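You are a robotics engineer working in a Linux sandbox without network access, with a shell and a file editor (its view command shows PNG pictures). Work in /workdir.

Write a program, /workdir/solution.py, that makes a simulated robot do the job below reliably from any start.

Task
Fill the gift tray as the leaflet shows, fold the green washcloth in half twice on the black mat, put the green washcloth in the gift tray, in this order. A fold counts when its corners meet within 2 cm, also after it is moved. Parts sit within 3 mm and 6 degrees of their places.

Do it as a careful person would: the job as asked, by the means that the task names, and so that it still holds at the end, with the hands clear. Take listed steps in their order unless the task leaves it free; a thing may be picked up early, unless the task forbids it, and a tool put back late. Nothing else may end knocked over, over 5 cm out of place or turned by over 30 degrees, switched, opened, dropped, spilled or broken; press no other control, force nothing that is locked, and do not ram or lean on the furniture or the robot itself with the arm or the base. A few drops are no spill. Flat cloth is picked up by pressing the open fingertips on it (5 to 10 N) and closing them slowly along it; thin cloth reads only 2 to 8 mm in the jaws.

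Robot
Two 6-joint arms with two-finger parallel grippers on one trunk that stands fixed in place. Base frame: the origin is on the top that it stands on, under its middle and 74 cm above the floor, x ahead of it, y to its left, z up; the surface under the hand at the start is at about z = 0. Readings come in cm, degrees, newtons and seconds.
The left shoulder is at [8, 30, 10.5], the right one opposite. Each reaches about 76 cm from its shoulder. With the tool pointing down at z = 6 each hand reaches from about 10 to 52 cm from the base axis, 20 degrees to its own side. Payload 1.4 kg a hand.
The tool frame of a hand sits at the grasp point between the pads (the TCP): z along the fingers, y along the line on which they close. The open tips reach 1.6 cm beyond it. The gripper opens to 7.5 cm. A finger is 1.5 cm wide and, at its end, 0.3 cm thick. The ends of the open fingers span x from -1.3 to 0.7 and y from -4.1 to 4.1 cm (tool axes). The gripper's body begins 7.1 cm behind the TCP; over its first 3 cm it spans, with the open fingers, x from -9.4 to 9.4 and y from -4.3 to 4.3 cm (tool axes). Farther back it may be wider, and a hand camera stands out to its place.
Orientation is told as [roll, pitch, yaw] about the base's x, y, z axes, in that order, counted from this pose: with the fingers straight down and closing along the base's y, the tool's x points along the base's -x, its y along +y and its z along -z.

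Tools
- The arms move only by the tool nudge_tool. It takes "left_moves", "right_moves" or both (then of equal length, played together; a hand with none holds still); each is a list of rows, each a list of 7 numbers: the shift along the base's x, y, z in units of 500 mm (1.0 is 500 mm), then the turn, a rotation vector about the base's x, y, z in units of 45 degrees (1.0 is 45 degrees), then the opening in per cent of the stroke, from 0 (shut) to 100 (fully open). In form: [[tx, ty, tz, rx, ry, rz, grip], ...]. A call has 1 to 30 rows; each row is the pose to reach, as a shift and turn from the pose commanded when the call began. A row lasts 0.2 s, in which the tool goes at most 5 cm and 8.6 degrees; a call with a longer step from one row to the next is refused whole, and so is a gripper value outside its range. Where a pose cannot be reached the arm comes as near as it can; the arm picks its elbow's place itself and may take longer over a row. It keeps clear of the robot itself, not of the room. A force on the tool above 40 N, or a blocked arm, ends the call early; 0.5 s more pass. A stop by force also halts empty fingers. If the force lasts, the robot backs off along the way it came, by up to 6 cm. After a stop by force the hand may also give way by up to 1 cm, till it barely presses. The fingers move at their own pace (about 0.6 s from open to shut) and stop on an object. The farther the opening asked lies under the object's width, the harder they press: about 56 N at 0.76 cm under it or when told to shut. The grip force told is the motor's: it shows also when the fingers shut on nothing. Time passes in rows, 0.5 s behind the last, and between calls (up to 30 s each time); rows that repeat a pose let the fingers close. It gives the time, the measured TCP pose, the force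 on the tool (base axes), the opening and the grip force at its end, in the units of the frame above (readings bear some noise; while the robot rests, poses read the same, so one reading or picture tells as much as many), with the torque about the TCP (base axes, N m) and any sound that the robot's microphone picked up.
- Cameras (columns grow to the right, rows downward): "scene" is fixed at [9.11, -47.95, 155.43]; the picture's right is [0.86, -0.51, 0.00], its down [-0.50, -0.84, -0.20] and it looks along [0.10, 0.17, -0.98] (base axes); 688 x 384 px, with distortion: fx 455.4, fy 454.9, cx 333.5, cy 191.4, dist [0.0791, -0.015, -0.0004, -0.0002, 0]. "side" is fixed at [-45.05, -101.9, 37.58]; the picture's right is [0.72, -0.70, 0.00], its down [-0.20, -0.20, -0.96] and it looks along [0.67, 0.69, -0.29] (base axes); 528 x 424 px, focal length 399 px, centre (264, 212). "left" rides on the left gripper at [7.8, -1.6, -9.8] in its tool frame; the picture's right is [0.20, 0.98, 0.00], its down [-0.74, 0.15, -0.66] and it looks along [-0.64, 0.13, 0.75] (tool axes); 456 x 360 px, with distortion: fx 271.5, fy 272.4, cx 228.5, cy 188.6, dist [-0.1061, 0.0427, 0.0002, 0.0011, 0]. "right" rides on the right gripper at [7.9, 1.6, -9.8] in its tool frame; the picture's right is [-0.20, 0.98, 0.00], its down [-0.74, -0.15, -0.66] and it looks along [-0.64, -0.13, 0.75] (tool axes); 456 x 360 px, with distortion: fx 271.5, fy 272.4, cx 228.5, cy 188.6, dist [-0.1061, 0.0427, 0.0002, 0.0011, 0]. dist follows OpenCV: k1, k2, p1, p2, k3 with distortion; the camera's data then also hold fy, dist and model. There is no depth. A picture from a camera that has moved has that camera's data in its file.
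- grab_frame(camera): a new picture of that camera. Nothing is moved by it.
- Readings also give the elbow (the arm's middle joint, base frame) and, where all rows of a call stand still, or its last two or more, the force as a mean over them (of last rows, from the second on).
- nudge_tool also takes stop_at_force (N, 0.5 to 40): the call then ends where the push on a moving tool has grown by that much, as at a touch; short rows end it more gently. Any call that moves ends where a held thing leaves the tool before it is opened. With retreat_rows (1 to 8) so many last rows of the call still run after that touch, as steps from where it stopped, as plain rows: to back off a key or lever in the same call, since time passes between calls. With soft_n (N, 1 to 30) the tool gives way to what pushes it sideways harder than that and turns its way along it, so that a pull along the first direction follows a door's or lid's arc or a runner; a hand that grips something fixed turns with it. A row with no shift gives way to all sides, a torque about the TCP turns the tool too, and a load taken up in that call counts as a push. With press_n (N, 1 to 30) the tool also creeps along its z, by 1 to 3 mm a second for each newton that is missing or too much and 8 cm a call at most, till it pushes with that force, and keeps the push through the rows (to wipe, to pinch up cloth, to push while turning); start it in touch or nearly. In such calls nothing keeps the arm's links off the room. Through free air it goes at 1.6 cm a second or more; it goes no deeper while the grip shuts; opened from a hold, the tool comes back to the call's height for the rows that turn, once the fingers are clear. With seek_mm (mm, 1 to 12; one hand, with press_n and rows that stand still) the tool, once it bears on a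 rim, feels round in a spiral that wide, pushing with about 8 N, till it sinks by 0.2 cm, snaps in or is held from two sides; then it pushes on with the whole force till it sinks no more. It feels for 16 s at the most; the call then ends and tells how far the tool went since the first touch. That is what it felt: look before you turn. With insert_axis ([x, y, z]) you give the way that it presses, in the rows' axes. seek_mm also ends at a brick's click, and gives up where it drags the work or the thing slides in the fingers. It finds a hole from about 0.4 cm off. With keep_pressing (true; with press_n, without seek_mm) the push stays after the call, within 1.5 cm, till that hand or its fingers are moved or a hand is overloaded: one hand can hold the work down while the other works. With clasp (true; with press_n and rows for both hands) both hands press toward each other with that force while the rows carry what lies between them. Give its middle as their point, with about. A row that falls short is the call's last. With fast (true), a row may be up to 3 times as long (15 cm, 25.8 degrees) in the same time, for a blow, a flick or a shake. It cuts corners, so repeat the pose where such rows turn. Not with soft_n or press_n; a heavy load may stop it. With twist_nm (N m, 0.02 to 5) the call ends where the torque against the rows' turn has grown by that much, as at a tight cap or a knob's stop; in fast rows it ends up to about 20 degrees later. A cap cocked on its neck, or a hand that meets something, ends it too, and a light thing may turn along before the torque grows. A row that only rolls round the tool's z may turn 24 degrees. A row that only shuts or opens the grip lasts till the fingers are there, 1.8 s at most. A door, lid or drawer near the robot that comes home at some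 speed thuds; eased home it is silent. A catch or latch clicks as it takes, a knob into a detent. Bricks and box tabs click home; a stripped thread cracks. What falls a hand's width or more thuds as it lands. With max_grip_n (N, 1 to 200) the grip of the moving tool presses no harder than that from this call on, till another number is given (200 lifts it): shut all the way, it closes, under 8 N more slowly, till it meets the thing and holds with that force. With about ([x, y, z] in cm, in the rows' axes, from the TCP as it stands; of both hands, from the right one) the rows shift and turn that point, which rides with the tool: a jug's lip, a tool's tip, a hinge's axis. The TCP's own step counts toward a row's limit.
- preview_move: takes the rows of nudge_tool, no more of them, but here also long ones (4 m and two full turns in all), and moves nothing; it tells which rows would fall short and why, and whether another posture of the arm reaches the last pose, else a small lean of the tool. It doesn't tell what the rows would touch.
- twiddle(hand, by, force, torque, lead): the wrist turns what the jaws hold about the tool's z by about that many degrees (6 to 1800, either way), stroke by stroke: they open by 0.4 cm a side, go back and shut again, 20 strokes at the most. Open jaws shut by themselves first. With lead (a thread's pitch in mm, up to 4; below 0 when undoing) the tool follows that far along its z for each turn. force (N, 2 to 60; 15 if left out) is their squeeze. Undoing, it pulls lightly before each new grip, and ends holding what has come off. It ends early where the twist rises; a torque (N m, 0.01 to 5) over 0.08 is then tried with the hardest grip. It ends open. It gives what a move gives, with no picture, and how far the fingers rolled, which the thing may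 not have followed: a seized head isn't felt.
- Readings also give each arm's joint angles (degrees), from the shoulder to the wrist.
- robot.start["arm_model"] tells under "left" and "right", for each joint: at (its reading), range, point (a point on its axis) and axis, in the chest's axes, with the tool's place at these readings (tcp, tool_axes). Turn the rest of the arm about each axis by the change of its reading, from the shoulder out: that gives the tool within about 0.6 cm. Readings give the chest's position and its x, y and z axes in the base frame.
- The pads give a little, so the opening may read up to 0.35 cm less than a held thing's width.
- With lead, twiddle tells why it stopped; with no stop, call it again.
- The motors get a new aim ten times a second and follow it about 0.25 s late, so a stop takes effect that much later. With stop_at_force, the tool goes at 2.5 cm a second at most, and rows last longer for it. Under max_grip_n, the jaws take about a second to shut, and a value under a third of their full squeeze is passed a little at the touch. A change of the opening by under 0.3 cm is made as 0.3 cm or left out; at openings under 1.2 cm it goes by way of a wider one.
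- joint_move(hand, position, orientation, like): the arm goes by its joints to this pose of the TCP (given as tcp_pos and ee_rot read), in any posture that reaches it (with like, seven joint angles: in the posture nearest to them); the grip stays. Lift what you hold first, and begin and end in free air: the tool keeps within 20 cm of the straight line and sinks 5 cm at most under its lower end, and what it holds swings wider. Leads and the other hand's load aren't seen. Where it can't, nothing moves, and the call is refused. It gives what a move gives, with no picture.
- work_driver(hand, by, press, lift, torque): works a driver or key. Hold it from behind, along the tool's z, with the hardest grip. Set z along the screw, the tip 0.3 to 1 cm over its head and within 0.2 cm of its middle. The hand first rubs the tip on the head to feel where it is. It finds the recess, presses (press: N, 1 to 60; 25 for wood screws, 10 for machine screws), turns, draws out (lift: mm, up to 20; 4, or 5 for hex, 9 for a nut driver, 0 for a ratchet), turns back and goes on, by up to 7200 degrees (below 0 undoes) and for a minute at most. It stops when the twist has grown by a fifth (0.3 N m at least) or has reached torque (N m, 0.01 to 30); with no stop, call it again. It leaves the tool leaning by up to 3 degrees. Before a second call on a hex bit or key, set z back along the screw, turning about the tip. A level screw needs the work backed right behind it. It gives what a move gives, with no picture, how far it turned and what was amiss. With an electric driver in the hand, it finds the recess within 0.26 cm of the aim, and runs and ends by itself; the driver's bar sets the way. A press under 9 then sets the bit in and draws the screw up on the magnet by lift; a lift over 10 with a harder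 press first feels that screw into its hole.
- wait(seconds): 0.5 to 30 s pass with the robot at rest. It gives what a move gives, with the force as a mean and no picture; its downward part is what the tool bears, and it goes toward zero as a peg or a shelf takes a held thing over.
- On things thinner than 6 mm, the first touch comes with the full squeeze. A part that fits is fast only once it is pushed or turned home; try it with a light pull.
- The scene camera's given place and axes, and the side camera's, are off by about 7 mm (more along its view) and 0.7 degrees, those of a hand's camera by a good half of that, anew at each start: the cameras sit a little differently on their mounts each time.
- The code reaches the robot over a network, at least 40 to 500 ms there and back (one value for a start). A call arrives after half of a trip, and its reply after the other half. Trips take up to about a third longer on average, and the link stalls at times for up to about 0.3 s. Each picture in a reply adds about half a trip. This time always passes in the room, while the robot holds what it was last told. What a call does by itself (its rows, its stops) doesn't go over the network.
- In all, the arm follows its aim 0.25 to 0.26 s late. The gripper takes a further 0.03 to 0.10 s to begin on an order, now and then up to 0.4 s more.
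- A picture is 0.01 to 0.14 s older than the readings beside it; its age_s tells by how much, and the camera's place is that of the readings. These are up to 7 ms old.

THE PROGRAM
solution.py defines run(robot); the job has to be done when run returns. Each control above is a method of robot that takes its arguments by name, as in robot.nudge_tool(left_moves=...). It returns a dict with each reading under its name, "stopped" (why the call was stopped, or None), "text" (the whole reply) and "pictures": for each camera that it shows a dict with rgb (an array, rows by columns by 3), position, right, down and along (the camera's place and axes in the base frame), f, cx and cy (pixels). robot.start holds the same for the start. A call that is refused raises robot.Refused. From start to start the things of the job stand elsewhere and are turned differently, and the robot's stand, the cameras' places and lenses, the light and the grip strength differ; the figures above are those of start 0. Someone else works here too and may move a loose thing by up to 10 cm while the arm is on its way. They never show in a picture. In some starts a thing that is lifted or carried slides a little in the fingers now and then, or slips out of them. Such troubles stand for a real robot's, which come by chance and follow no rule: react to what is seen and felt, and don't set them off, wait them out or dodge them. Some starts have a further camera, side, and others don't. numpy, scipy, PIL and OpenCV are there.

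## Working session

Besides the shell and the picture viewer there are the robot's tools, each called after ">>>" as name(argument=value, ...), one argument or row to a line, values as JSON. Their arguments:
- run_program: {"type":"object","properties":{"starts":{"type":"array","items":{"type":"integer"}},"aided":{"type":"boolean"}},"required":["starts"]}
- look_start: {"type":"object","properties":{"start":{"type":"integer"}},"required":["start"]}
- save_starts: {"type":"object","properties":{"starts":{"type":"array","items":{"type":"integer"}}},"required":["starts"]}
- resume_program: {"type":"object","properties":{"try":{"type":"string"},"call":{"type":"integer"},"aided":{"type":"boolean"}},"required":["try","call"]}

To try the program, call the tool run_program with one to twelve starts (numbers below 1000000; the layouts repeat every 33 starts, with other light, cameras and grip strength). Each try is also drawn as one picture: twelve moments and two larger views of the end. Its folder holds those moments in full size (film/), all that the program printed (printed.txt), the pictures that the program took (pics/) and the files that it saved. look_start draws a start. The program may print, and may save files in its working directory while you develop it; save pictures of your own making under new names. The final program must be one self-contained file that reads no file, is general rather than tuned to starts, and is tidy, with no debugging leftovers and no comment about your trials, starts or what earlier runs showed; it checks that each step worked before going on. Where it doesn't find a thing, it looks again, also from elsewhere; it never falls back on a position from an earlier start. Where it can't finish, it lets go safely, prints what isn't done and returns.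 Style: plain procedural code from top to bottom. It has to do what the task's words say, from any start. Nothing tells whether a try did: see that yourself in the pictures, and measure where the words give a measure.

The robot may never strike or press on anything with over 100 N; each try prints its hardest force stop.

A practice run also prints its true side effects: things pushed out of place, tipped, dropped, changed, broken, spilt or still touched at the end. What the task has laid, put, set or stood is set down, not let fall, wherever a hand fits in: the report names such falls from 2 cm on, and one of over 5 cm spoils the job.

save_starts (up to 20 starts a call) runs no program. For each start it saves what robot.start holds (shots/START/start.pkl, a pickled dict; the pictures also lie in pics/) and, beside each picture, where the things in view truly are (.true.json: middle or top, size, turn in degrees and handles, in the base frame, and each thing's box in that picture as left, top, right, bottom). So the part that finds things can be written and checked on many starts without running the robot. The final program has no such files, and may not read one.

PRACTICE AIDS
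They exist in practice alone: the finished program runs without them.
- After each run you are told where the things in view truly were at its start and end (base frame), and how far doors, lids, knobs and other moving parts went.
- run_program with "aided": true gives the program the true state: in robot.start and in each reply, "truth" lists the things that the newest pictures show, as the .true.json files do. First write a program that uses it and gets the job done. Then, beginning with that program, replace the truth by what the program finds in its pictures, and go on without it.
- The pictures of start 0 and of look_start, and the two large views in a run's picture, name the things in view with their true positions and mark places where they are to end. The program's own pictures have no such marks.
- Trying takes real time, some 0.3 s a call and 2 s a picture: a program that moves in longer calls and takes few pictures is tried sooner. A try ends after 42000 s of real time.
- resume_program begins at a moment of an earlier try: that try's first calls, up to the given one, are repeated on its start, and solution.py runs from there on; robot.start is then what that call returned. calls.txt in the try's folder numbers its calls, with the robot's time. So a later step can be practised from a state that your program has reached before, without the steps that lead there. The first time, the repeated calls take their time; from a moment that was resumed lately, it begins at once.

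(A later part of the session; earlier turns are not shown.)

```bash
cd /workdir; cat src/a_core.py src/c_motion.py
```

```text
"""Fill the gift tray, fold the washcloth twice and lay it in the tray.

Lengths are in cm. A pose is a 4 x 4 matrix in the base frame. The arms' readings are
a few degrees off, so every hand picture of the tray or the mat refines a model of that
error, and all poses below are true poses unless they are called 'read'.
"""
from itertools import combinations, permutations, product
from types import SimpleNamespace

import cv2
import numpy as np
from scipy.spatial.transform import Rotation

# The robot.
SIDE = {'left': 1, 'right': -1}
UP = np.array([0.0, 0.0, 1.0])
DOWN = [0, 0, -1]
FLAT = np.array([1.0, 1.0, 0.0])
POINTING_DOWN = np.diag([-1.0, 1.0, -1.0])
SHOULDER_RADIUS, UPPER_ARM, FOREARM, WRIST_LINK = 2.0, 26.4, 25.23, 7.46
WRIST_CENTRE = np.array([-4.4, 0.0, -16.5])
JOINT_LOW = np.radians([-140, -80, 14, -84, -80, -113])
JOINT_HIGH = np.radians([140, 110, 152, 84, 80, 113])
ELBOW_OFFSET = np.radians(13.75)
OPEN = 7.5
TIP = 1.4
FINGER_ENDS = np.array([[-0.7, 0.0, TIP], [0.7, 0.0, TIP]])
REACH = 68
TABLE_BACK = -9
MAST_RADIUS = 4.8
FOOT_SIZE = np.array([7.5, 20.5, 4.0])

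# The robot keeps these balls of the right hand (x, y, z, radius) clear of two rods:
# its upper arm, and one that lies along its foot.
GUARDED = np.array([[8.1, 1.8, -11.9, 0.7], [-4.4, 0.0, -6.3, 5.2], [-0.4, 5.0, -6.1, 0.7],
                    [-0.4, -5.0, -6.1, 0.7], [0.1, 4.0, -0.3, 0.0], [0.1, -4.0, -0.3, 0.0]])
ARM_GUARD, FOOT_GUARD = 6.1, 5.4
FOOT_ROD = np.array([[0.0, -7.1, 4.4], [0.0, 7.1, 4.4]])

# The things of the job.
TRAY_SIZE = np.array([24.4, 28.4, 2.8])
TRAY_WALL = 0.6
STRIP_EDGE = -6.4
BAY_CENTRE = np.array([0.0, 3.6, 0.6])
BAY_SIZE = np.array([23.2, 20.0, 30.0])
RECESSES = np.array([[x, -10.3, 2.65] for x in (9.0, 3.0, -3.0, -9.0)])
RECESS_RADIUS = 2.59
MAT_SIZE = np.array([31.0, 32.0, 0.3])
LEAFLET_SIZE, PROP_SIZE = np.array([32.0, 42.0, 1.0]), np.array([32.0, 27.0, 16.0])
LEAFLET_SLOPE = np.radians(57)
DRAWING_CENTRE, DRAWING_SCALE = np.array([6.55, -10.1, 0.0]), 0.443
CLOTH_SIZE = np.array([28.3, 28.3, 0.6])
CORNER_SIGNS = np.array([[-1, 1, 0], [-1, -1, 0], [1, -1, 0], [1, 1, 0]])
CANDLES = ('blue', 'purple', 'cream', 'pink')
SIZES = {'glass': (2.5, 3.5), **{colour: (2.07, 5.95) for colour in CANDLES}}
WICK, ROUNDING = 0.8, 0.05
GRIP_HEIGHT = {'glass': 3.4, **{colour: 5.2 for colour in CANDLES}}
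SEAT_HEIGHT = {'glass': 1.6, **{colour: 2.15 for colour in CANDLES}}
PILE_HEIGHT = {1: 0.6, 2: 1.0, 4: 2.0}
PILE_SIDES = {layers: CLOTH_SIZE[0] / np.array(parts)
              for layers, parts in ((1, [1, 1, 1, 1]), (2, [1, 2, 1, 2]), (4, [2, 2, 2, 2]))}

# How cloth of one, two and four layers is pinched at an edge.
#   depth, margin: how far in the inner finger stands, and how far out the outer one
#   pile, tilt: how much higher the inner finger stands, and the greatest tilt for that
#   lead: by what share of the stroke the hand runs ahead, since the soft arm lags behind
#   lean, force: the hand's lean and its push
#   gap, hold: the least gap of a good pinch, when it is made and while it is carried
#   drop: from what height the edge sinks straight onto its place at the end of a fold
PINCHES = {
    1: SimpleNamespace(depth=3.2, margin=1.1, pile=0.3, tilt=5, lead=0.055,
                       lean=18, force=7, gap=0.29, hold=0.12, drop=1.5),
    2: SimpleNamespace(depth=3.6, margin=1.4, pile=0.5, tilt=10, lead=0.05,
                       lean=3, force=7, gap=0.55, hold=0.5, drop=0.0),
    4: SimpleNamespace(depth=5.2, margin=1.3, pile=1.25, tilt=22, lead=0.11,
                       lean=5, force=4, gap=0.62, hold=0.12)}
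PINCH_ATTEMPTS = 5

# How much more lead a stroke needs that runs toward the arm's base.
SPLAY = 0.07

# What a fully outstretched arm adds to a pinch's lead and depth, and to the length of the fold.
STRETCHED = SimpleNamespace(lead=0.12, depth=0.3, shift=0.25)

# How much wider the hand comes down where the cloth lies close to the mat's edge.
SPARE = 0.8

# How far a pinch usually drags the cloth; any more has gone into the jaws and will unroll.
USUAL_DRAG = 1.2

# By how many degrees the folded cloth twists as it hangs from its corner.
TWIST = 5

# Hue and its spread (degrees), least and greatest saturation, least brightness.
COLOURS = {'glass': (15, 17, 0.2, 2, 0.12), 'wood': (31, 6, 0.32, 2, 0.12),
           'cloth': (135, 45, 0.13, 2, 0.12), 'blue': (212, 14, 0.3, 2, 0.2),
           'purple': (265, 20, 0.25, 2, 0.2), 'pink': (339, 18, 0.2, 2, 0.25),
           'cream': (48, 18, 0.075, 0.3, 0.26)}

# The hand's lean as it takes a fallen part, and as it lets that part rock onto its foot.
RIGHTING_LEANS = 45, -33

# How far from its middle an end of a fallen part is judged, and how uneven a foot looks at most.
PLAIN_FOOT = {'glass': (2.0, 0.52), 'blue': (0.9, 0.12), 'purple': (0.9, 0.12),
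              'cream': (0.9, 0.055), 'pink': (0.9, 0.12)}

# A grasp that costs more than this has too little room for comfort.
TIGHT = 100

# A part whose place is known better than this is sure; any other is worth a closer look.
SURE = 1.2

# What the pictures refine: name -> how far off it may be at first (cm and radians).
ARM_DOUBT = [1.0, 0.5, 0.5] + list(np.radians([0.4, 1.0, 0.6, 0.8, 0.6, 2.7, 2.2, 2.7]))
MOUNT_DOUBT = [0.4, 0.4, 0.4] + list(np.radians([0.6] * 3))
FIXED_DOUBT = [0.8, 0.8, 0.8] + list(np.radians([0.8] * 3))
PLACE_DOUBT = [2.5, 2.5, np.radians(4)]
DOUBT = {'left': ARM_DOUBT, 'right': ARM_DOUBT,
         'left camera': MOUNT_DOUBT, 'right camera': MOUNT_DOUBT,
         'scene camera': FIXED_DOUBT, 'side camera': FIXED_DOUBT,
         'tray': PLACE_DOUBT, 'mat': PLACE_DOUBT}
PLAY = [0.12, 0.12, 0.12] + list(np.radians([0.3] * 3))
SLOT = {name: np.arange(end - len(DOUBT[name]), end)
        for name, end in zip(DOUBT, np.cumsum([len(d) for d in DOUBT.values()]))}

state = SimpleNamespace()


class GiveUp(Exception):
    """A step cannot be finished."""


def changed(thing, **changes):
    return SimpleNamespace(**{**vars(thing), **changes})


# ---------------------------------------------------------------- poses and kinematics

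def norm(vectors):
    return np.linalg.norm(vectors, axis=-1)


def unit(vectors):
    return vectors / np.maximum(norm(vectors)[..., None], 1e-9)


def make_pose(position, rotation):
    shape = np.broadcast_shapes(np.shape(position)[:-1], np.shape(rotation)[:-2])
    pose = np.zeros(shape + (4, 4))
    pose[..., :3, :3], pose[..., :3, 3], pose[..., 3, 3] = rotation, position, 1.0
    return pose


def translation(shift):
    return make_pose(shift, np.eye(3))


def small_pose(six):
    return make_pose(six[:3], cv2.Rodrigues(np.array(six[3:], float))[0])


def flat_pose(place):
    return small_pose([place[0], place[1], 0.0, 0.0, 0.0, place[2]])


def tool_pose(position, yaw=0.0, lean=0.0):
    """The hand faces along yaw, camera behind; lean tips the fingers forward (degrees)."""
    angles = np.stack(np.broadcast_arrays(yaw, np.negative(lean)), -1)
    turn = Rotation.from_euler('ZY', angles, degrees=True).as_matrix()
    return make_pose(position, turn @ POINTING_DOWN)


def shifted(pose, shift):
    return make_pose(pose[..., :3, 3] + shift, pose[..., :3, :3])


def apply(pose, points):
    return np.asarray(points) @ np.swapaxes(pose[..., :3, :3], -1, -2) + (
        pose[:3, 3] if pose.ndim == 2 else pose[..., None, :3, 3])


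def yaw_of(direction):
    return np.degrees(np.arctan2(direction[..., 1], direction[..., 0]))


def turn_between(first, second):
    """Rotation vector in degrees that takes the first pose to the second."""
    turn = second[..., :3, :3] @ np.swapaxes(first[..., :3, :3], -1, -2)
    return Rotation.from_matrix(turn).as_rotvec(degrees=True)


def arm_plane(swing):
    """The outward and the sideways direction of an arm that is swung by this angle."""
    zero = np.zeros_like(swing)
    return (np.stack([np.cos(swing), np.sin(swing), zero], -1),
            np.stack([-np.sin(swing), np.cos(swing), zero], -1))


def along_yaw(yaw):
    return arm_plane(np.radians(yaw))[0]


def tilted(outward, angle):
    return outward * np.sin(angle)[..., None] + UP * np.cos(angle)[..., None]


def joints_of(hand, pose):
    """Swing, shoulder, elbow, wrist pitch, wrist yaw and roll; the elbow is 0 out of reach."""
    tool_x, tool_z = pose[..., :3, 0], pose[..., :3, 2]
    wrist = pose[..., :3, 3] + pose[..., :3, :3] @ WRIST_CENTRE - state.base[hand]
    swing = np.arctan2(wrist[..., 1], wrist[..., 0])
    outward, sideways = arm_plane(swing)
    pitch = np.arctan2((tool_z * outward).sum(-1), tool_z[..., 2]) % (2 * np.pi)
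    out = (wrist * outward).sum(-1) - SHOULDER_RADIUS - WRIST_LINK * np.sin(pitch)
    high = wrist[..., 2] - WRIST_LINK * np.cos(pitch)
    cosine = (out ** 2 + high ** 2 - UPPER_ARM ** 2 - FOREARM ** 2) / (2 * UPPER_ARM * FOREARM)
    elbow = np.arccos(np.clip(cosine, -1, 1))
    shoulder = np.arctan2(out, high) - np.arctan2(FOREARM * np.sin(elbow),
                                                  UPPER_ARM + FOREARM * np.cos(elbow))
    unrolled = tilted(outward, pitch + np.pi / 2)
    roll = np.arctan2((tool_x * np.cross(tool_z, unrolled)).sum(-1), (tool_x * unrolled).sum(-1))
    return np.stack([swing, shoulder, elbow, pitch - shoulder - elbow - ELBOW_OFFSET,
                     np.arcsin(np.clip((tool_z * sideways).sum(-1), -1, 1)), roll], -1)


def arm_points(hand, joints):
    """Shoulder, elbow, wrist pitch axis and wrist centre."""
    outward = arm_plane(joints[..., 0])[0]
    forearm = joints[..., 1] + joints[..., 2]
    shoulder = state.base[hand] + SHOULDER_RADIUS * outward
    elbow = shoulder + UPPER_ARM * tilted(outward, joints[..., 1])
    wrist = elbow + FOREARM * tilted(outward, forearm)
    return shoulder, elbow, wrist, wrist + WRIST_LINK * tilted(
        outward, forearm + joints[..., 3] + ELBOW_OFFSET)


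def pose_from(hand, joints):
    outward, sideways = arm_plane(joints[..., 0])
    pitch = joints[..., 1:4].sum(-1) + ELBOW_OFFSET
    yaw, roll = joints[..., 4:5], joints[..., 5:6]
    tool_z = tilted(outward, pitch) * np.cos(yaw) + sideways * np.sin(yaw)
    unrolled = tilted(outward, pitch + np.pi / 2)
    tool_x = unrolled * np.cos(roll) + np.cross(tool_z, unrolled) * np.sin(roll)
    rotation = np.stack([tool_x, np.cross(tool_z, tool_x), tool_z], -1)
    return make_pose(arm_points(hand, joints)[3] - rotation @ WRIST_CENTRE, rotation)


def stand_error(hand, error):
    """The first five of an arm's errors shift and tilt its stand; the rest offset its joints."""
    foot = translation(state.base[hand] * FLAT)
    return foot @ small_pose(np.r_[error[:5], 0.0]) @ np.linalg.inv(foot)


def true_from_read(hand, read, error):
    return stand_error(hand, error) @ pose_from(hand, joints_of(hand, read) + error[5:])


def read_joints(hand, pose):
    error = known(hand)
    return joints_of(hand, np.linalg.inv(stand_error(hand, error)) @ pose) - error[5:]


def guard_room(hand, joints):
    """How much nearer to its own arm and foot the robot lets the hand come."""
    centres = apply(pose_from(hand, joints), GUARDED[:, :3] * [1, -SIDE[hand], 1])
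    away = np.minimum(to_rod(centres, *arm_points(hand, joints)[:2], ARM_GUARD),
                      to_rod(centres, *(state.base[hand] * FLAT + FOOT_ROD), FOOT_GUARD))
    return (away - GUARDED[:, 3]).min(-1)


def reachable(hand, pose):
    joints = read_joints(hand, pose)
    return ((joints > JOINT_LOW) & (joints < JOINT_HIGH)).all(-1) & (guard_room(hand, joints) > 0)


def known(name):
    return state.estimate[SLOT[name]]


def read_pose(hand):
    angles = state.reading[hand + '_ee_rot']
    turn = Rotation.from_euler('xyz', angles, degrees=True).as_matrix()
    return make_pose(state.reading[hand + '_tcp_pos'], turn @ POINTING_DOWN)


def hand_pose(hand):
    return true_from_read(hand, read_pose(hand), known(hand))


def finger_gap(hand):
    return state.reading[hand + '_finger_gap']


# ---------------------------------------------------------------- keeping clear

def hand_balls(hand, opening):
    """The hand as balls (x, y, z, radius) in the tool's frame."""
    balls = []
    for z, back, thick in ((1.6, -0.6, 0.3), (0.4, -1.5, 0.5), (-0.8, -2.4, 0.7), (-2, -3.3, 1.0),
                           (-3.4, -5.2, 1.5), (-4.8, -9.4, 2.1), (-7, -9.4, 2.2)):
        for x in np.linspace(back, 0.8, int(2.5 - back / 1.5)):
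            balls += [[x, side * (opening / 2 + y), z, 0] for side in (1, -1) for y in (0, thick)]
    balls += [[x, y, -7.6, 1.3] for x in (-8, -4.4, -1) for y in (-4, 0, 4)]
    balls += [[-4.4, 0, z, 3.3] for z in (-10, -13, -16.5)]
    camera = state.mount[hand][:3, 3]
    balls += [[*point, 0.7] for point in np.linspace([-1, 0, -11], camera, 4, endpoint=False)]
    return np.array(balls + [[*camera, 1.9]])


def to_post(points, foot, radius, height, axis=UP):
    along = (points - foot) @ axis
    out = norm(points - foot - along[..., None] * axis) - radius
    above = abs(along - height / 2) - height / 2
    return np.hypot(out.clip(0), above.clip(0)) + np.minimum(np.maximum(out, above), 0)


def to_box(points, pose, size):
    beyond = abs((points - pose[:3, 3]) @ pose[:3, :3]) - np.asarray(size) / 2
    return norm(np.maximum(beyond, 0)) + np.minimum(beyond.max(-1), 0)


def to_rod(points, first, last, radius):
    along = (last - first)[..., None, :]
    offset = points - first[..., None, :]
    share = np.clip((offset * along).sum(-1) / (along ** 2).sum(-1), 0, 1)
    return norm(offset - share[..., None] * along) - radius


def to_things(points, skip=()):
    """The distance from these points to the nearest thing around, other than those skipped."""
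    away = [to_post(points, np.zeros(3), MAST_RADIUS, 150)]
    away += [to_post(points, part.foot, SIZES[part.kind][0],
                     SIZES[part.kind][1] + WICK * (part.kind in CANDLES), part.axis)
             for part in state.parts if not any(part is other for other in skip)]
    boxes = {name: to_box(points, *box) for name, box in obstacles().items()}
    boxes['tray'] = np.maximum(boxes['tray'], -to_box(points, *bay_box()))
    return np.min(away + [distances for name, distances in boxes.items() if name not in skip], 0)


def clearance(hand, poses, opening, skip=(), load=None):
    """The least distance from the arm, and from what it holds, to the things around."""
    joints = joints_of(hand, poses)
    shoulder, elbow, wrist, centre = arm_points(hand, joints)
    balls = hand_balls(hand, opening)
    if load is not None:
        balls = np.vstack([balls, load])
    pitch = joints[..., 1:4].sum(-1) + ELBOW_OFFSET
    motor = centre + 6.5 * tilted(arm_plane(joints[..., 0])[0], pitch - np.pi / 2)
    arm = np.stack([motor, wrist, (2 * wrist + elbow) / 3, (wrist + 2 * elbow) / 3], -2)
    own = apply(poses, balls[:, :3])
    around = to_things(np.concatenate([own, arm], -2), skip) - np.r_[balls[:, 3], [4.2] * 4]
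    itself = np.minimum(to_rod(own, shoulder, elbow, 4.0),
                        to_post(own, state.base[hand] * FLAT, 5.0, 13))
    return np.min([around.min(-1), (itself - balls[:, 3]).min(-1),
                   guard_room(hand, joints) + 0.6], 0)


def bay_box():
    """The free room over the floor of the tray's bay."""
    return flat_pose(known('tray')) @ translation(BAY_CENTRE), BAY_SIZE


def obstacles():
    boxes = {'tray': (shifted(flat_pose(known('tray')), UP * TRAY_SIZE[2] / 2), TRAY_SIZE)}
    for hand, base in state.base.items():
        boxes[hand + ' foot'] = translation(base * FLAT), FOOT_SIZE
    if state.leaflet is not None:
        for name, size in (('leaflet', LEAFLET_SIZE), ('prop', PROP_SIZE)):
            boxes[name] = state.leaflet @ translation(size * [0.5, 0, -0.5] + 0.5 * UP), size
    return boxes


# ---------------------------------------------------------------- moving

def between(first, last, count):
    """Evenly spaced poses after the first, up to the last."""
    shares = np.arange(1, count + 1)[:, None] / count
    turns = Rotation.from_rotvec(shares * turn_between(first, last), degrees=True).as_matrix()
    return make_pose(first[:3, 3] + shares * (last[:3, 3] - first[:3, 3]), turns @ first[:3, :3])


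def eased(hand, poses):
    """The poses, tipped outward or inward by as little as brings them within reach."""
    poses = np.array(poses)
    leans = np.radians(sorted(np.arange(-30, 70), key=abs))
    for k in np.flatnonzero(~reachable(hand, poses)):
        sideways = arm_plane(joints_of(hand, poses[k])[0])[1]
        turns = Rotation.from_rotvec(-leans[:, None] * sideways).as_matrix()
        options = make_pose(poses[k, :3, 3], turns @ poses[k, :3, :3])
        poses[k] = options[reachable(hand, options).argmax()]
    return poses


def follow(paths, step=3.5):
    """Moves the hands together through their lists of poses; returns why it stopped, if so."""
    reads = {hand: np.array([read_pose(hand), *pose_from(hand, read_joints(hand, np.array(path)))])
             for hand, path in paths.items()}
    sizes = np.max([np.maximum(norm(np.diff(read[:, :3, 3], axis=0)) / step,
                               norm(turn_between(read[:-1], read[1:])) / 7.5)
                    for read in reads.values()], 0)
    counts = np.maximum(np.ceil(sizes), 1).astype(int)
    dense = {hand: np.concatenate([read[:1], *map(between, read, read[1:], counts)])
             for hand, read in reads.items()}
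    for first in range(0, counts.sum(), 30):
        rows = {hand: rows_for(poses[first], poses[first + 1:first + 31], state.opening[hand])
                for hand, poses in dense.items()}
        if nudge(rows):
            break
    return state.reading['stopped']


def rows_for(origin, poses, openings):
    grips = np.clip(np.broadcast_to(openings, len(poses)) / OPEN * 100, 0, 100)
    shifts = poses[:, :3, 3] - origin[:3, 3]
    return np.column_stack([shifts / 50, turn_between(origin, poses) / 45, grips])


def still_rows(openings):
    return rows_for(np.eye(4), translation(np.zeros((len(openings), 3))), openings)


def nudge(rows, **options):
    moves = {hand + '_moves': np.round(table, 5).tolist() for hand, table in rows.items()}
    state.reading = state.robot.nudge_tool(**moves, **options)
    return state.reading['stopped']


def grip(hands, openings, **options):
    """Works the fingers through these openings while the hands stand still."""
    state.opening.update({hand: openings[-1] for hand in hands})
    return nudge({hand: still_rows(openings) for hand in hands}, **options)


def press_down(hands, force, rows, **options):
    """Lets the hands sink till they bear with this force, for the time of so many rows."""
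    return nudge({hand: still_rows([state.opening[hand]] * rows) for hand in hands},
                 press_n=force, insert_axis=DOWN, **options)


def settle(goals, within):
    """Makes up for the joints' sag and friction till the hands are this near to their goals."""
    for _ in range(3):
        off = {hand: [goal] for hand, goal in goals.items()
               if norm(hand_pose(hand)[:3, 3] - goal[:3, 3]) > within
               or norm(turn_between(hand_pose(hand), goal)) > 1}
        if not off:
            break
        follow(off)


def aim(view, pose):
    """The goal that brings the hand to a pose that was measured in its latest picture."""
    return hand_pose(view.camera) @ np.linalg.inv(tool_in(view)) @ pose


def swing_path(hand, first, last, height):
    """Up to this height, round the arm's base with the arm drawn in, and down to the last pose."""
    raised = eased(hand, [shifted(end, UP * max(height - end[2, 3], 0)) for end in (first, last)])
    joints = joints_of(hand, raised)
    offsets = raised[:, :3, 3] - state.base[hand]
    polar = np.column_stack([np.hypot(offsets[:, 0], offsets[:, 1]),
                             np.arctan2(offsets[:, 1], offsets[:, 0]), raised[:, 2, 3]])
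    radius, angle, level = np.linspace(*polar, 61).T
    radius = radius.min() + (radius - radius.min()) ** 3 / max(np.ptp(radius), 0.01) ** 2
    places = state.base[hand] * FLAT + radius[:, None] * arm_plane(angle)[0] + level[:, None] * UP
    across = make_pose(places, pose_from(hand, np.linspace(*joints, 61))[:, :3, :3])
    legs = [np.concatenate([[first], between(first, raised[0], 15)]), across,
            np.concatenate([raised[1:], between(raised[1], last, 15)])]
    return [eased(hand, leg) for leg in legs]


def thinned(leg):
    """As few of a fine path's poses as make rows of a brisk length."""
    lengths = np.maximum(norm(np.diff(leg[:, :3, 3], axis=0)) / 3.0,
                         norm(turn_between(leg[:-1], leg[1:])) / 6.3)
    gone = np.r_[0, np.cumsum(lengths)]
    marks = np.linspace(0, gone[-1], int(np.ceil(gone[-1] - 0.02)) + 1)[1:]
    return list(leg[abs(gone - marks[:, None]).argmin(1)])


def plan_travel(hand, goal, lowest, load):
    """A way to the goal at the lowest height that keeps clear of everything."""
    here, opening = hand_pose(hand), state.opening[hand]
    ends = clearance(hand, np.array([here, goal]), opening, load=load)
    needs = min(ends[0] - 0.3, 1.0), min(ends.min() + 1.0, 1.8), min(ends[1] - 0.3, 1.0)
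    best_room, best = -np.inf, None
    for height in np.arange(max(min(here[2, 3], goal[2, 3], 25), lowest), 26, 1.5):
        legs = swing_path(hand, here, goal, height)
        room = min(clearance(hand, leg, opening, load=load).min() - need
                   for leg, need in zip(legs, needs))
        if room > best_room + 0.05:
            best_room, best = room, legs
        if room >= 0:
            break
    up, across, down = (thinned(leg) for leg in best)
    return up + up[-1:] + across + (across[-1:] if down else []) + down + [goal]


def travel(goals, opening=None, load=None):
    """Takes one or both hands through free air to their goals, or till the load slips out."""
    if opening is not None:
        state.opening.update({hand: opening for hand in goals})
    for lowest in (0, 18):
        paths = {hand: plan_travel(hand, goal, lowest, load) for hand, goal in goals.items()}
        length = max(len(path) for path in paths.values())
        stopped = follow({hand: path + path[-1:] * (length - len(path))
                          for hand, path in paths.items()})
        if not stopped or load is not None and 'held' in stopped:
            return
    raise GiveUp("something is in the arm's way")


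def heading(hand, point):
    """Yaw in degrees of the way from the arm's base to the point."""
    return yaw_of(point - state.base[hand])
```

```bash
cd /workdir; cat src/g_cloth.py src/w_run.py
```

```text
# ---------------------------------------------------------------- seeing the washcloth
# The cloth's corners are listed near left, near right, far right, far left.

def nearest_hand(point):
    return min(SIDE, key=lambda hand: norm(point - state.base[hand]))


def rest_pose(hand):
    return eased(hand, [tool_pose(state.base[hand] * FLAT + [24, 0, 14], 0, 10)])[0]


def at_rest(hand):
    return norm(hand_pose(hand)[:3, 3] - rest_pose(hand)[:3, 3]) < 3


def rest(hands):
    """Lifts these hands out of the way, in front of their shoulders."""
    for hand in hands:
        if not at_rest(hand):
            travel({hand: rest_pose(hand)})


def work_alone(hand):
    rest([other for other in SIDE if other != hand])


def look_down_on(point, hand, turn):
    work_alone(hand)
    offset = (point - state.base[hand]) * FLAT
    short = np.interp(norm(offset), [20, 40], [0, 2.5])
    poses = eased(hand, tool_pose(point * FLAT - short * unit(offset) + 12 * UP,
                                  heading(hand, point) + turn + np.array([0, 25, -25])))
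    return look_from(hand, poses[np.minimum(clearance(hand, poses, OPEN), 1.5).argmax()])


def footprint(view, grid, layers):
    """Which of these places on the ground are under the cloth, and which are in sight."""
    pixels = [pixels_of(view, grid + height * UP) for height in (0.05, PILE_HEIGHT[layers] + 0.05)]
    green = np.min([sample(paint(view, 'cloth'), where) for where in pixels], 0) > 0.5
    seen = np.all([in_sight(view, where) for where in pixels], 0)
    _, labels, stats, _ = cv2.connectedComponentsWithStats(
        cv2.morphologyEx((green & seen).astype(np.uint8), cv2.MORPH_OPEN, np.ones((3, 3))))
    return (labels > 0) & (stats[labels, cv2.CC_STAT_AREA] > 150), seen


def outermost(view, grid, outward, layers):
    """The cloth's outermost point among these places, and whether it is in plain sight."""
    cloth, seen = footprint(view, grid, layers)
    if not cloth.any():
        return None, False
    reach = np.where(cloth, grid @ outward, -np.inf)
    point = grid[reach > reach.max() - 0.1].mean(0) + 0.05 * outward
    inside = reach.max() < (grid @ outward).max() - 0.5
    return point, inside and seen[norm(grid - point) < 0.7].all()


def corner_near(view, guess, outward, layers, reach):
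    steps = np.linspace(-reach, reach, int(20 * reach) + 1)
    corner, sure = outermost(view, guess + grid_of(steps, steps), outward, layers)
    return corner, sure and abs(corner - guess).max() < reach - 0.5


def find_corner(guess, outward, layers, hand):
    for turn in (0, 30, -30, 0, 30):
        view = look_down_on(guess, hand, turn)
        corner, sure = corner_near(view, guess, outward, layers, 8)
        if view.registered and sure:
            return corner
        if not view.registered:
            doubt_tray(1.0)
        if corner is None:
            guess = guess - 6 * outward
        elif view.registered:
            guess = corner
    raise GiveUp('a corner of the washcloth is not to be seen')


def see_cloth(guesses, layers):
    """Looks down on each corner of the cloth and returns them; a bad fold shows as a long side."""
    found = np.zeros((4, 3))
    for hand in sorted(SIDE, key=at_rest):
        for k, outward in enumerate(diagonals_of(guesses)):
            if nearest_hand(guesses[k]) == hand:
                found[k] = from_mat(find_corner(guesses[k], outward, layers, hand))
    log('SEEN', layers, (found + TRUE_MAT())[:, :2].ravel(), sides_of(found), cloth_truth())
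    sides = sides_of(found)
    if (sides > 1.06 * PILE_SIDES[layers]).any() or (sides < PILE_SIDES[layers] - 4.5).any():
        raise GiveUp(f'the washcloth does not lie square: its sides are {sides.round(1)} cm')
    return on_mat(found)


def axes_of(corners):
    """The cloth's directions away from the robot and to its left."""
    ahead, left = CORNER_SIGNS[:, :2].T @ corners * FLAT
    ahead = unit(unit(ahead) + np.cross(unit(left), UP))
    return ahead, np.cross(UP, ahead)


def diagonals_of(corners):
    return unit(CORNER_SIGNS[:, :2] @ np.array(axes_of(corners)))


def sides_of(corners):
    """The lengths of the near, right, far and left side."""
    return norm(corners - np.roll(corners, -1, 0))


# ---------------------------------------------------------------- handling the washcloth

def turned(direction, angle):
    return Rotation.from_rotvec(UP * angle, degrees=True).apply(direction)


def tips_pose(point, inward, side, lean, tilt=0.0):
    """The hand with its tips on the point, closing along inward and facing to one side of it.

    The tilt lifts the inner finger.
    """
    level = tool_pose(point, yaw_of(inward) + 90 * side, lean)[..., :3, :3]
    turn = Rotation.from_rotvec(np.cross(inward, UP) * tilt, degrees=True).as_matrix() @ level
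    return make_pose(point - TIP * turn[..., 2], turn)


def tips_of(hand):
    return apply(hand_pose(hand), [0, 0, TIP])


def pinch_pose(pinch, gap, height=0.0):
    """The hand at this gap, with the inner finger on the cloth and the outer one on the mat."""
    style, gap = pinch.style, max(gap, 0.8)
    tilt = min(np.arcsin(min(style.pile / gap, 1)), np.radians(style.tilt))
    rise = max(gap / 2 * np.sin(tilt), 0.6 * style.pile - gap / 2 * np.sin(tilt))
    back = gap / 2 * np.cos(tilt) - pinch.lead * (pinch.opening - gap)
    return tips_pose(pinch.inner - back * pinch.inward + (height + rise) * UP,
                     pinch.inward, pinch.side, pinch.lean, np.degrees(tilt))


def margin_at(edge, inward, style):
    """How far beside the cloth the outer finger can stand without hooking the mat's edge."""
    margins = np.arange(0.45, style.margin + 0.01, 0.05)
    fits = (abs(from_mat(edge - margins[:, None] * inward)) < MAT_SIZE / 2 - 0.45)[:, :2].all(1)
    return margins[fits].max(initial=margins[0])


def landing(pinch):
    """Where the tips go, and their direction there, to lay the source corner on the target."""
    offset, inward = pinch.inner - pinch.source, pinch.inward
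    if pinch.folds:
        way = unit(pinch.target - pinch.source)
        offset, inward = offset - 2 * (offset @ way) * way, 2 * (inward @ way) * way - inward
    else:
        offset, inward = turned(offset, pinch.turn), turned(inward, pinch.turn)
    return pinch.target + offset + pinch.shift, inward


def plan_pinch(hand, layers, edge, inward, attempt, **aims):
    """How the hand best stands to pinch the cloth at this point of its edge and to lay it down.

    It reaches further in after a miss, and where the outstretched arm gives way more.
    With little room on the mat it comes down wider, by a spare, so as to miss loose layers.
    """
    style, leans = PINCHES[layers], np.arange(-12, 43, 3)
    radial = along_yaw(heading(hand, edge))
    stretch = np.interp((edge - state.base[hand]) @ radial, [45, 62], [0, 1])
    extra = max(0.2 * attempt, STRETCHED.depth * stretch)
    aims['shift'] += STRETCHED.shift * stretch * inward

    def best_lean(*poses):
        poses = np.array(poses)
        room = np.min([clearance(hand, row, style.depth + 1) for row in poses], 0)
        costs = (((leans - style.lean) / 15) ** 2 + 10 * np.maximum(0.8 - room, 0)
                 + 100 * ~reachable(hand, poses).all(0))
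        return leans[costs.argmin()], costs.min()

    options = []
    for side, skew in product((1, -1), (0, 10, -10, 20, -20, 30, -30)):
        way = turned(inward, skew)
        depth = min(style.depth + extra + abs(skew) / 35, OPEN - style.margin)
        margin = margin_at(edge, way, style)
        pinch = SimpleNamespace(
            layers=layers, style=style, edge=edge, inward=way, side=side, lean=leans,
            radial=radial, stretch=stretch, leeway=1.5 + 0.5 * attempt,
            inner=edge + depth * way, opening=depth + margin,
            spare=min(SPARE, OPEN - depth - margin) if margin < SPARE else 0.0,
            lead=style.lead + STRETCHED.lead * stretch - SPLAY * radial @ way, **aims)
        tips, direction = landing(pinch)
        pinch.lean, first = best_lean(pinch_pose(pinch, pinch.opening + 0.8),
                                      pinch_pose(pinch, 0, 1))
        pinch.last_lean, last = best_lean(tips_pose(tips, direction, side, leans),
                                          tips_pose(tips + 2 * UP, direction, side, leans))
        options.append((first + last + (skew / 10) ** 2, pinch))
    cost, pinch = min(options, key=lambda option: option[0])
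    if cost > 100:
        raise GiveUp('the washcloth is out of reach')
    return pinch


def hover(pinches):
    """Brings the open hands just over their edges and measures those anew.

    Returns the pictures, or None if an edge is not where it was seen.
    """
    for hand, pinch in pinches.items():
        if pinch.stretch > 0.5:
            work_alone(hand)
            look_from(hand, shifted(pinch_pose(pinch, pinch.opening, 7), -8 * pinch.radial))
    state.opening.update({hand: pinch.opening + pinch.spare for hand, pinch in pinches.items()})
    travel({hand: eased(hand, [pinch_pose(pinch, state.opening[hand], 3)])[0]
            for hand, pinch in pinches.items()})
    views = {hand: look(hand) for hand in pinches}
    offsets = grid_of(np.linspace(-4, 4, 81), np.linspace(-0.5, 0.5, 11))
    for hand, pinch in pinches.items():
        register(views[hand])
        strip = pinch.edge + offsets @ [pinch.inward, np.cross(UP, pinch.inward), UP]
        edge, sure = outermost(views[hand], strip, -pinch.inward, pinch.layers)
        off = np.inf if edge is None else (edge - pinch.edge) @ pinch.inward
        log('hover', hand, 'lean', pinch.lean, pinch.last_lean, sure, 'off %.2f open %.2f+%.1f' % (off, pinch.opening, pinch.spare), 'reg %.2f %d' % (views[hand].fit.share, views[hand].fit.count))
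        if abs(off) > pinch.leeway:
            return None
        edge = pinch.edge + sure * off * pinch.inward
        depth = finger_gap(hand) - pinch.spare - margin_at(edge, pinch.inward, pinch.style)
        pinch.inner = edge + depth * pinch.inward
    return views


def close_on(pinches, views):
    """Presses the open fingertips on the cloth and sweeps the outer finger to the inner one."""
    goals = {hand: aim(views[hand], pinch_pose(pinch, pinch.opening, 1.0))
             for hand, pinch in pinches.items()}
    if any(pinch.spare for pinch in pinches.values()):
        follow({hand: [aim(views[hand], pinch_pose(pinch, state.opening[hand], 1.0))]
                for hand, pinch in pinches.items()})
        state.opening.update({hand: pinch.opening for hand, pinch in pinches.items()})
    follow({hand: [goal] for hand, goal in goals.items()})
    settle(goals, 0.2)
    force = max(pinch.style.force for pinch in pinches.values())
    press_down(pinches, force, 5, max_grip_n=200)
    log('touch', *[tips_of(hand) - pinch_pose(pinch, pinch.opening)[:3] @ [0, 0, TIP, 1] for hand, pinch in pinches.items()])
    state.opening.update({hand: 0.0 for hand in pinches})
    for _ in range(4):
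        count, rows = max(int((max(map(finger_gap, pinches)) - 1.6) / 0.35), 0), {}
        for hand, pinch in pinches.items():
            gaps = np.linspace(finger_gap(hand), min(finger_gap(hand), 1.6), count + 1)
            poses = np.array([pinch_pose(pinch, gap) for gap in [*gaps, gaps[-1]]])
            rows[hand] = rows_for(poses[0], poses[1:], np.r_[gaps[1:], 0])
        if not nudge(rows, press_n=force, insert_axis=DOWN):
            break
    log('pinched', *[(tips_of(hand) - pinch.inner, finger_gap(hand)) for hand, pinch in pinches.items()])
    log('held', *[dev_look(hand) for hand in pinches], cloth_truth())


def raise_hands(hands):
    follow({hand: eased(hand, [shifted(hand_pose(hand), 7 * UP)]) for hand in hands}, step=2)


def spread_out(hand, inward, style):
    """Lets go with the inner finger standing, so that the outer one smooths the edge flat."""
    gaps = np.linspace(1.3, style.depth + 1, 9)
    state.opening[hand] = gaps[-1]
    nudge({hand: rows_for(np.eye(4), translation(-(gaps[:, None] - 0.8) / 2 * inward), gaps)})
    log('opened', dev_look(hand), cloth_truth())
    raise_hands([hand])


def let_go(pinches):
    for hand, pinch in pinches.items():
        spread_out(hand, pinch.inward, pinch.style)


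def take_cloth(pinches):
    """Pinches the cloth with these hands; if one gets no good hold, all let go again."""
    views = hover(pinches)
    if views is None:
        raise_hands(pinches)
        return False
    close_on(pinches, views)
    if all(pinch.style.gap < finger_gap(hand) < 2 for hand, pinch in pinches.items()):
        return True
    let_go(pinches)
    return False


def progress(paths):
    """The number of the pose on their paths that the hands have come to."""
    return min(norm(path[:, :3, 3] - hand_pose(hand)[:3, 3]).argmin()
               for hand, path in paths.items())


def carry(paths, style, step=3.5):
    """Takes the pinched cloth along these paths; returns whether every hand still holds it."""
    for _ in range(4):
        stopped = follow(paths, step)
        if min(finger_gap(hand) for hand in paths) < style.hold:
            return False
        if not stopped:
            break
        paths = {hand: path[min(progress(paths) + 1, len(path) - 1):]
                 for hand, path in paths.items()}
    return True


def lift_off(hands):
    """Opens the fingers a little and draws them up out of the cloth."""
    lifts, gaps = np.array([0.1, 0.2, 0.3, 1, 2.5, 4.5, 7]), np.array([1.4, 2.2, 3, 3, 3, 3, 3])
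    state.opening.update({hand: gaps[-1] for hand in hands})
    paths = {hand: eased(hand, shifted(hand_pose(hand), lifts[:, None] * UP)) for hand in hands}
    if nudge({hand: rows_for(hand_pose(hand), path, gaps) for hand, path in paths.items()}):
        follow({hand: path[-1:] for hand, path in paths.items()})


def arc_of(hand, pinch, first):
    """The way from the pinch over the cloth to the landing, but for the last drop."""
    shares = np.linspace(0, 1, 17)[1:, None]
    last = tips_pose(*landing(pinch), pinch.side, pinch.last_lean)
    lifts = pinch.height * np.minimum(2.5 * np.minimum(shares, 1 - shares), 1)
    lifts = np.maximum(lifts, pinch.style.drop)
    return eased(hand, shifted(between(first, last, len(shares)), lifts * UP))


def fold_over(pinches):
    """Lays the pinched edge on the opposite one, which is measured again on the way.

    If a layer slips out of a hand, the edge is laid back and False is returned.
    """
    style = pinches['left'].style
    firsts = {hand: tips_pose(tips_of(hand), pinch.inward, pinch.side, pinch.lean)
              for hand, pinch in pinches.items()}
    arcs = {hand: arc_of(hand, pinch, firsts[hand])[:11] for hand, pinch in pinches.items()}
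    if not carry(arcs, style):
        follow({hand: [*arc[progress(arcs)::-1], firsts[hand]] for hand, arc in arcs.items()})
        let_go(pinches)
        return False
    for hand, pinch in pinches.items():
        view = look(hand)
        if register(view):
            corner, sure = corner_near(view, pinch.target, pinch.outward, pinch.layers, 4)
            log('target', hand, sure, corner is not None and corner - pinch.target)
            if sure:
                drag = (pinch.target - corner) @ pinch.inward
                pinch.target = corner - 0.8 * max(drag - USUAL_DRAG, 0) * pinch.inward
        arcs[hand] = aim(view, arc_of(hand, pinch, firsts[hand])[11:])
    carry(arcs, style)
    settle({hand: arc[-1] for hand, arc in arcs.items()}, 0.2)
    log('above', *[(hand_pose(hand)[:3, 3] - arc[-1, :3, 3], finger_gap(hand)) for hand, arc in arcs.items()])
    if style.drop:
        sinking = translation(np.outer([0.5, 1], -style.drop * UP))
        nudge({hand: rows_for(np.eye(4), sinking, 0) for hand in pinches})
    log('landed', *[(hand_pose(hand)[:3, 3] - arc[-1, :3, 3] + style.drop * UP, finger_gap(hand)) for hand, arc in arcs.items()])
    log('down', *[dev_look(hand) for hand in pinches], cloth_truth())
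    lift_off(list(pinches))
    return True


def first_fold(corners):
    """Folds the far half onto the near half with both hands; returns the new outline."""
    for attempt in range(PINCH_ATTEMPTS):
        ahead, left = axes_of(corners)
        pinches = {
            hand: plan_pinch(hand, 1, corners[far] - 1.3 * SIDE[hand] * left, -ahead, attempt,
                             folds=True, height=8, source=corners[far], target=corners[near],
                             outward=diagonals_of(corners)[near],
                             shift=np.dot(shift, [ahead, left, UP]))
            for hand, near, far, shift in (('left', 0, 3, [-0.85, -0.95, 1.0]),
                                           ('right', 1, 2, [-0.7, 0.2, 1.0]))}
        if take_cloth(pinches) and fold_over(pinches):
            return see_cloth((corners + corners[[0, 1, 1, 0]]) / 2, 2)
        corners = see_cloth(corners, 1)
    raise GiveUp('the washcloth cannot be pinched')


def second_fold(corners):
    """Folds the left half onto the right half with the left hand; returns the new outline.

    The edge is drawn past its place as it lands, which pulls the outer layer tight.
    """
    for attempt in range(PINCH_ATTEMPTS):
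        ahead, left = axes_of(corners)
        work_alone('left')
        pinch = plan_pinch('left', 2, corners[0] + 6.1 * ahead, -left, attempt,
                           folds=True, height=9, source=corners[0], target=corners[1],
                           outward=diagonals_of(corners)[1],
                           shift=np.dot([0.15, -1.6, 1.7], [ahead, left, UP]))
        if take_cloth({'left': pinch}) and fold_over({'left': pinch}):
            return see_cloth((corners + corners[[1, 1, 2, 2]]) / 2, 4)
        corners = see_cloth(corners, 2)
    raise GiveUp('the folded washcloth cannot be pinched')


def lay_in_bay(hand, pinch):
    """Lifts the pinched edge high over the tray's wall and draws it down onto the bay's floor.

    Returns False if the cloth slips out as it is lifted.
    """
    first, (last, inward), height = tips_of(hand), landing(pinch), pinch.height
    across = np.cross(pinch.inward, UP) * ((last - first) @ np.cross(pinch.inward, UP))
    steps = [(first + 0.15 * across, height / 2 + 1, pinch.inward, pinch.style.tilt),
             (first + 0.5 * across - pinch.inward, height, pinch.inward, 20),
             (first + across - 5 * pinch.inward, height, inward, 15),
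             (last + 8 * pinch.inward, height, inward, 15),
             (last + 4 * pinch.inward, 0.7 * height + 0.5, inward, 12),
             (last + 1.5 * pinch.inward, 3.2, inward, 8), (last, last[2], inward, 5)]
    path = eased(hand, [tips_pose(point * FLAT + level * UP, way, pinch.side, pinch.last_lean, tilt)
                        for point, level, way, tilt in steps])
    lifted = carry({hand: path[:4]}, pinch.style, step=2)
    log('aloft', finger_gap(hand), dev_look(hand), cloth_truth())
    if lifted and carry({hand: path[4:]}, pinch.style, step=2):
        press_down([hand], 4, 2)
    log('laid', tips_of(hand) - last, finger_gap(hand), dev_look(hand), cloth_truth())
    spread_out(hand, inward, pinch.style)
    return lifted


def put_in_tray(corners):
    """Takes the folded cloth by its loose corners and lays it in the bay.

    Hanging from that corner it twists, so the hand turns the other way.
    """
    goals = on_tray(BAY_CENTRE + CORNER_SIGNS * 6.7)
    for attempt in range(PINCH_ATTEMPTS):
        ahead, left = axes_of(corners)
        hand = 'right' if norm(corners[1] - state.base['right']) < 35 else 'left'
        work_alone(hand)
        pinch = plan_pinch(hand, 4, corners[1] + 2.4 * ahead, left, attempt,
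                           folds=False, height=9, source=corners[1], target=goals[1],
                           turn=tray_yaw() - yaw_of(ahead) - TWIST,
                           shift=0.8 * ahead - 0.3 * left + 1.3 * UP)
        if take_cloth({hand: pinch}) and lay_in_bay(hand, pinch):
            if to_box(see_cloth(goals, 4), *bay_box()).max() > 1.0:
                raise GiveUp("the washcloth hangs over the bay's wall")
            return
        corners = see_cloth(corners, 4)
    raise GiveUp('the folded washcloth cannot be pinched')


# ---------------------------------------------------------------- the job

def clear_hands():
    """Sets down whatever a hand still holds, and takes both hands back to where they began."""
    for hand in SIDE:
        if state.opening[hand] == 0:
            if finger_gap(hand) > 0.12:
                press_down([hand], 5, 30)
            grip([hand], [min(finger_gap(hand) + 1.5, OPEN)] * 2)
            follow({hand: eased(hand, [backed_off(hand_pose(hand), 7)])}, step=2)
    for hand in sorted(SIDE, key=at_rest):
        travel({hand: state.home[hand]}, OPEN)


def run(robot):
    start_up(robot)
    to_do = ['fill the gift tray', 'fold the washcloth', 'fold it again', 'put it in the tray']
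    try:
        find_tray_and_mat()
        fill_tray()
        to_do.pop(0)
        corners = first_fold(see_cloth(on_mat(CORNER_SIGNS * CLOTH_SIZE / 2 + UP * MAT_SIZE[2]), 1))
        to_do.pop(0)
        corners = second_fold(corners)
        to_do.pop(0)
        put_in_tray(corners)
        print('Done: the tray is filled and the folded washcloth lies in it.')
    except (GiveUp, robot.Refused) as reason:
        print(f'Not done: {", ".join(to_do)} ({reason}).')
    try:
        clear_hands()
    except (GiveUp, robot.Refused) as reason:
        print(f'Not done: clear the hands ({reason}).')
```

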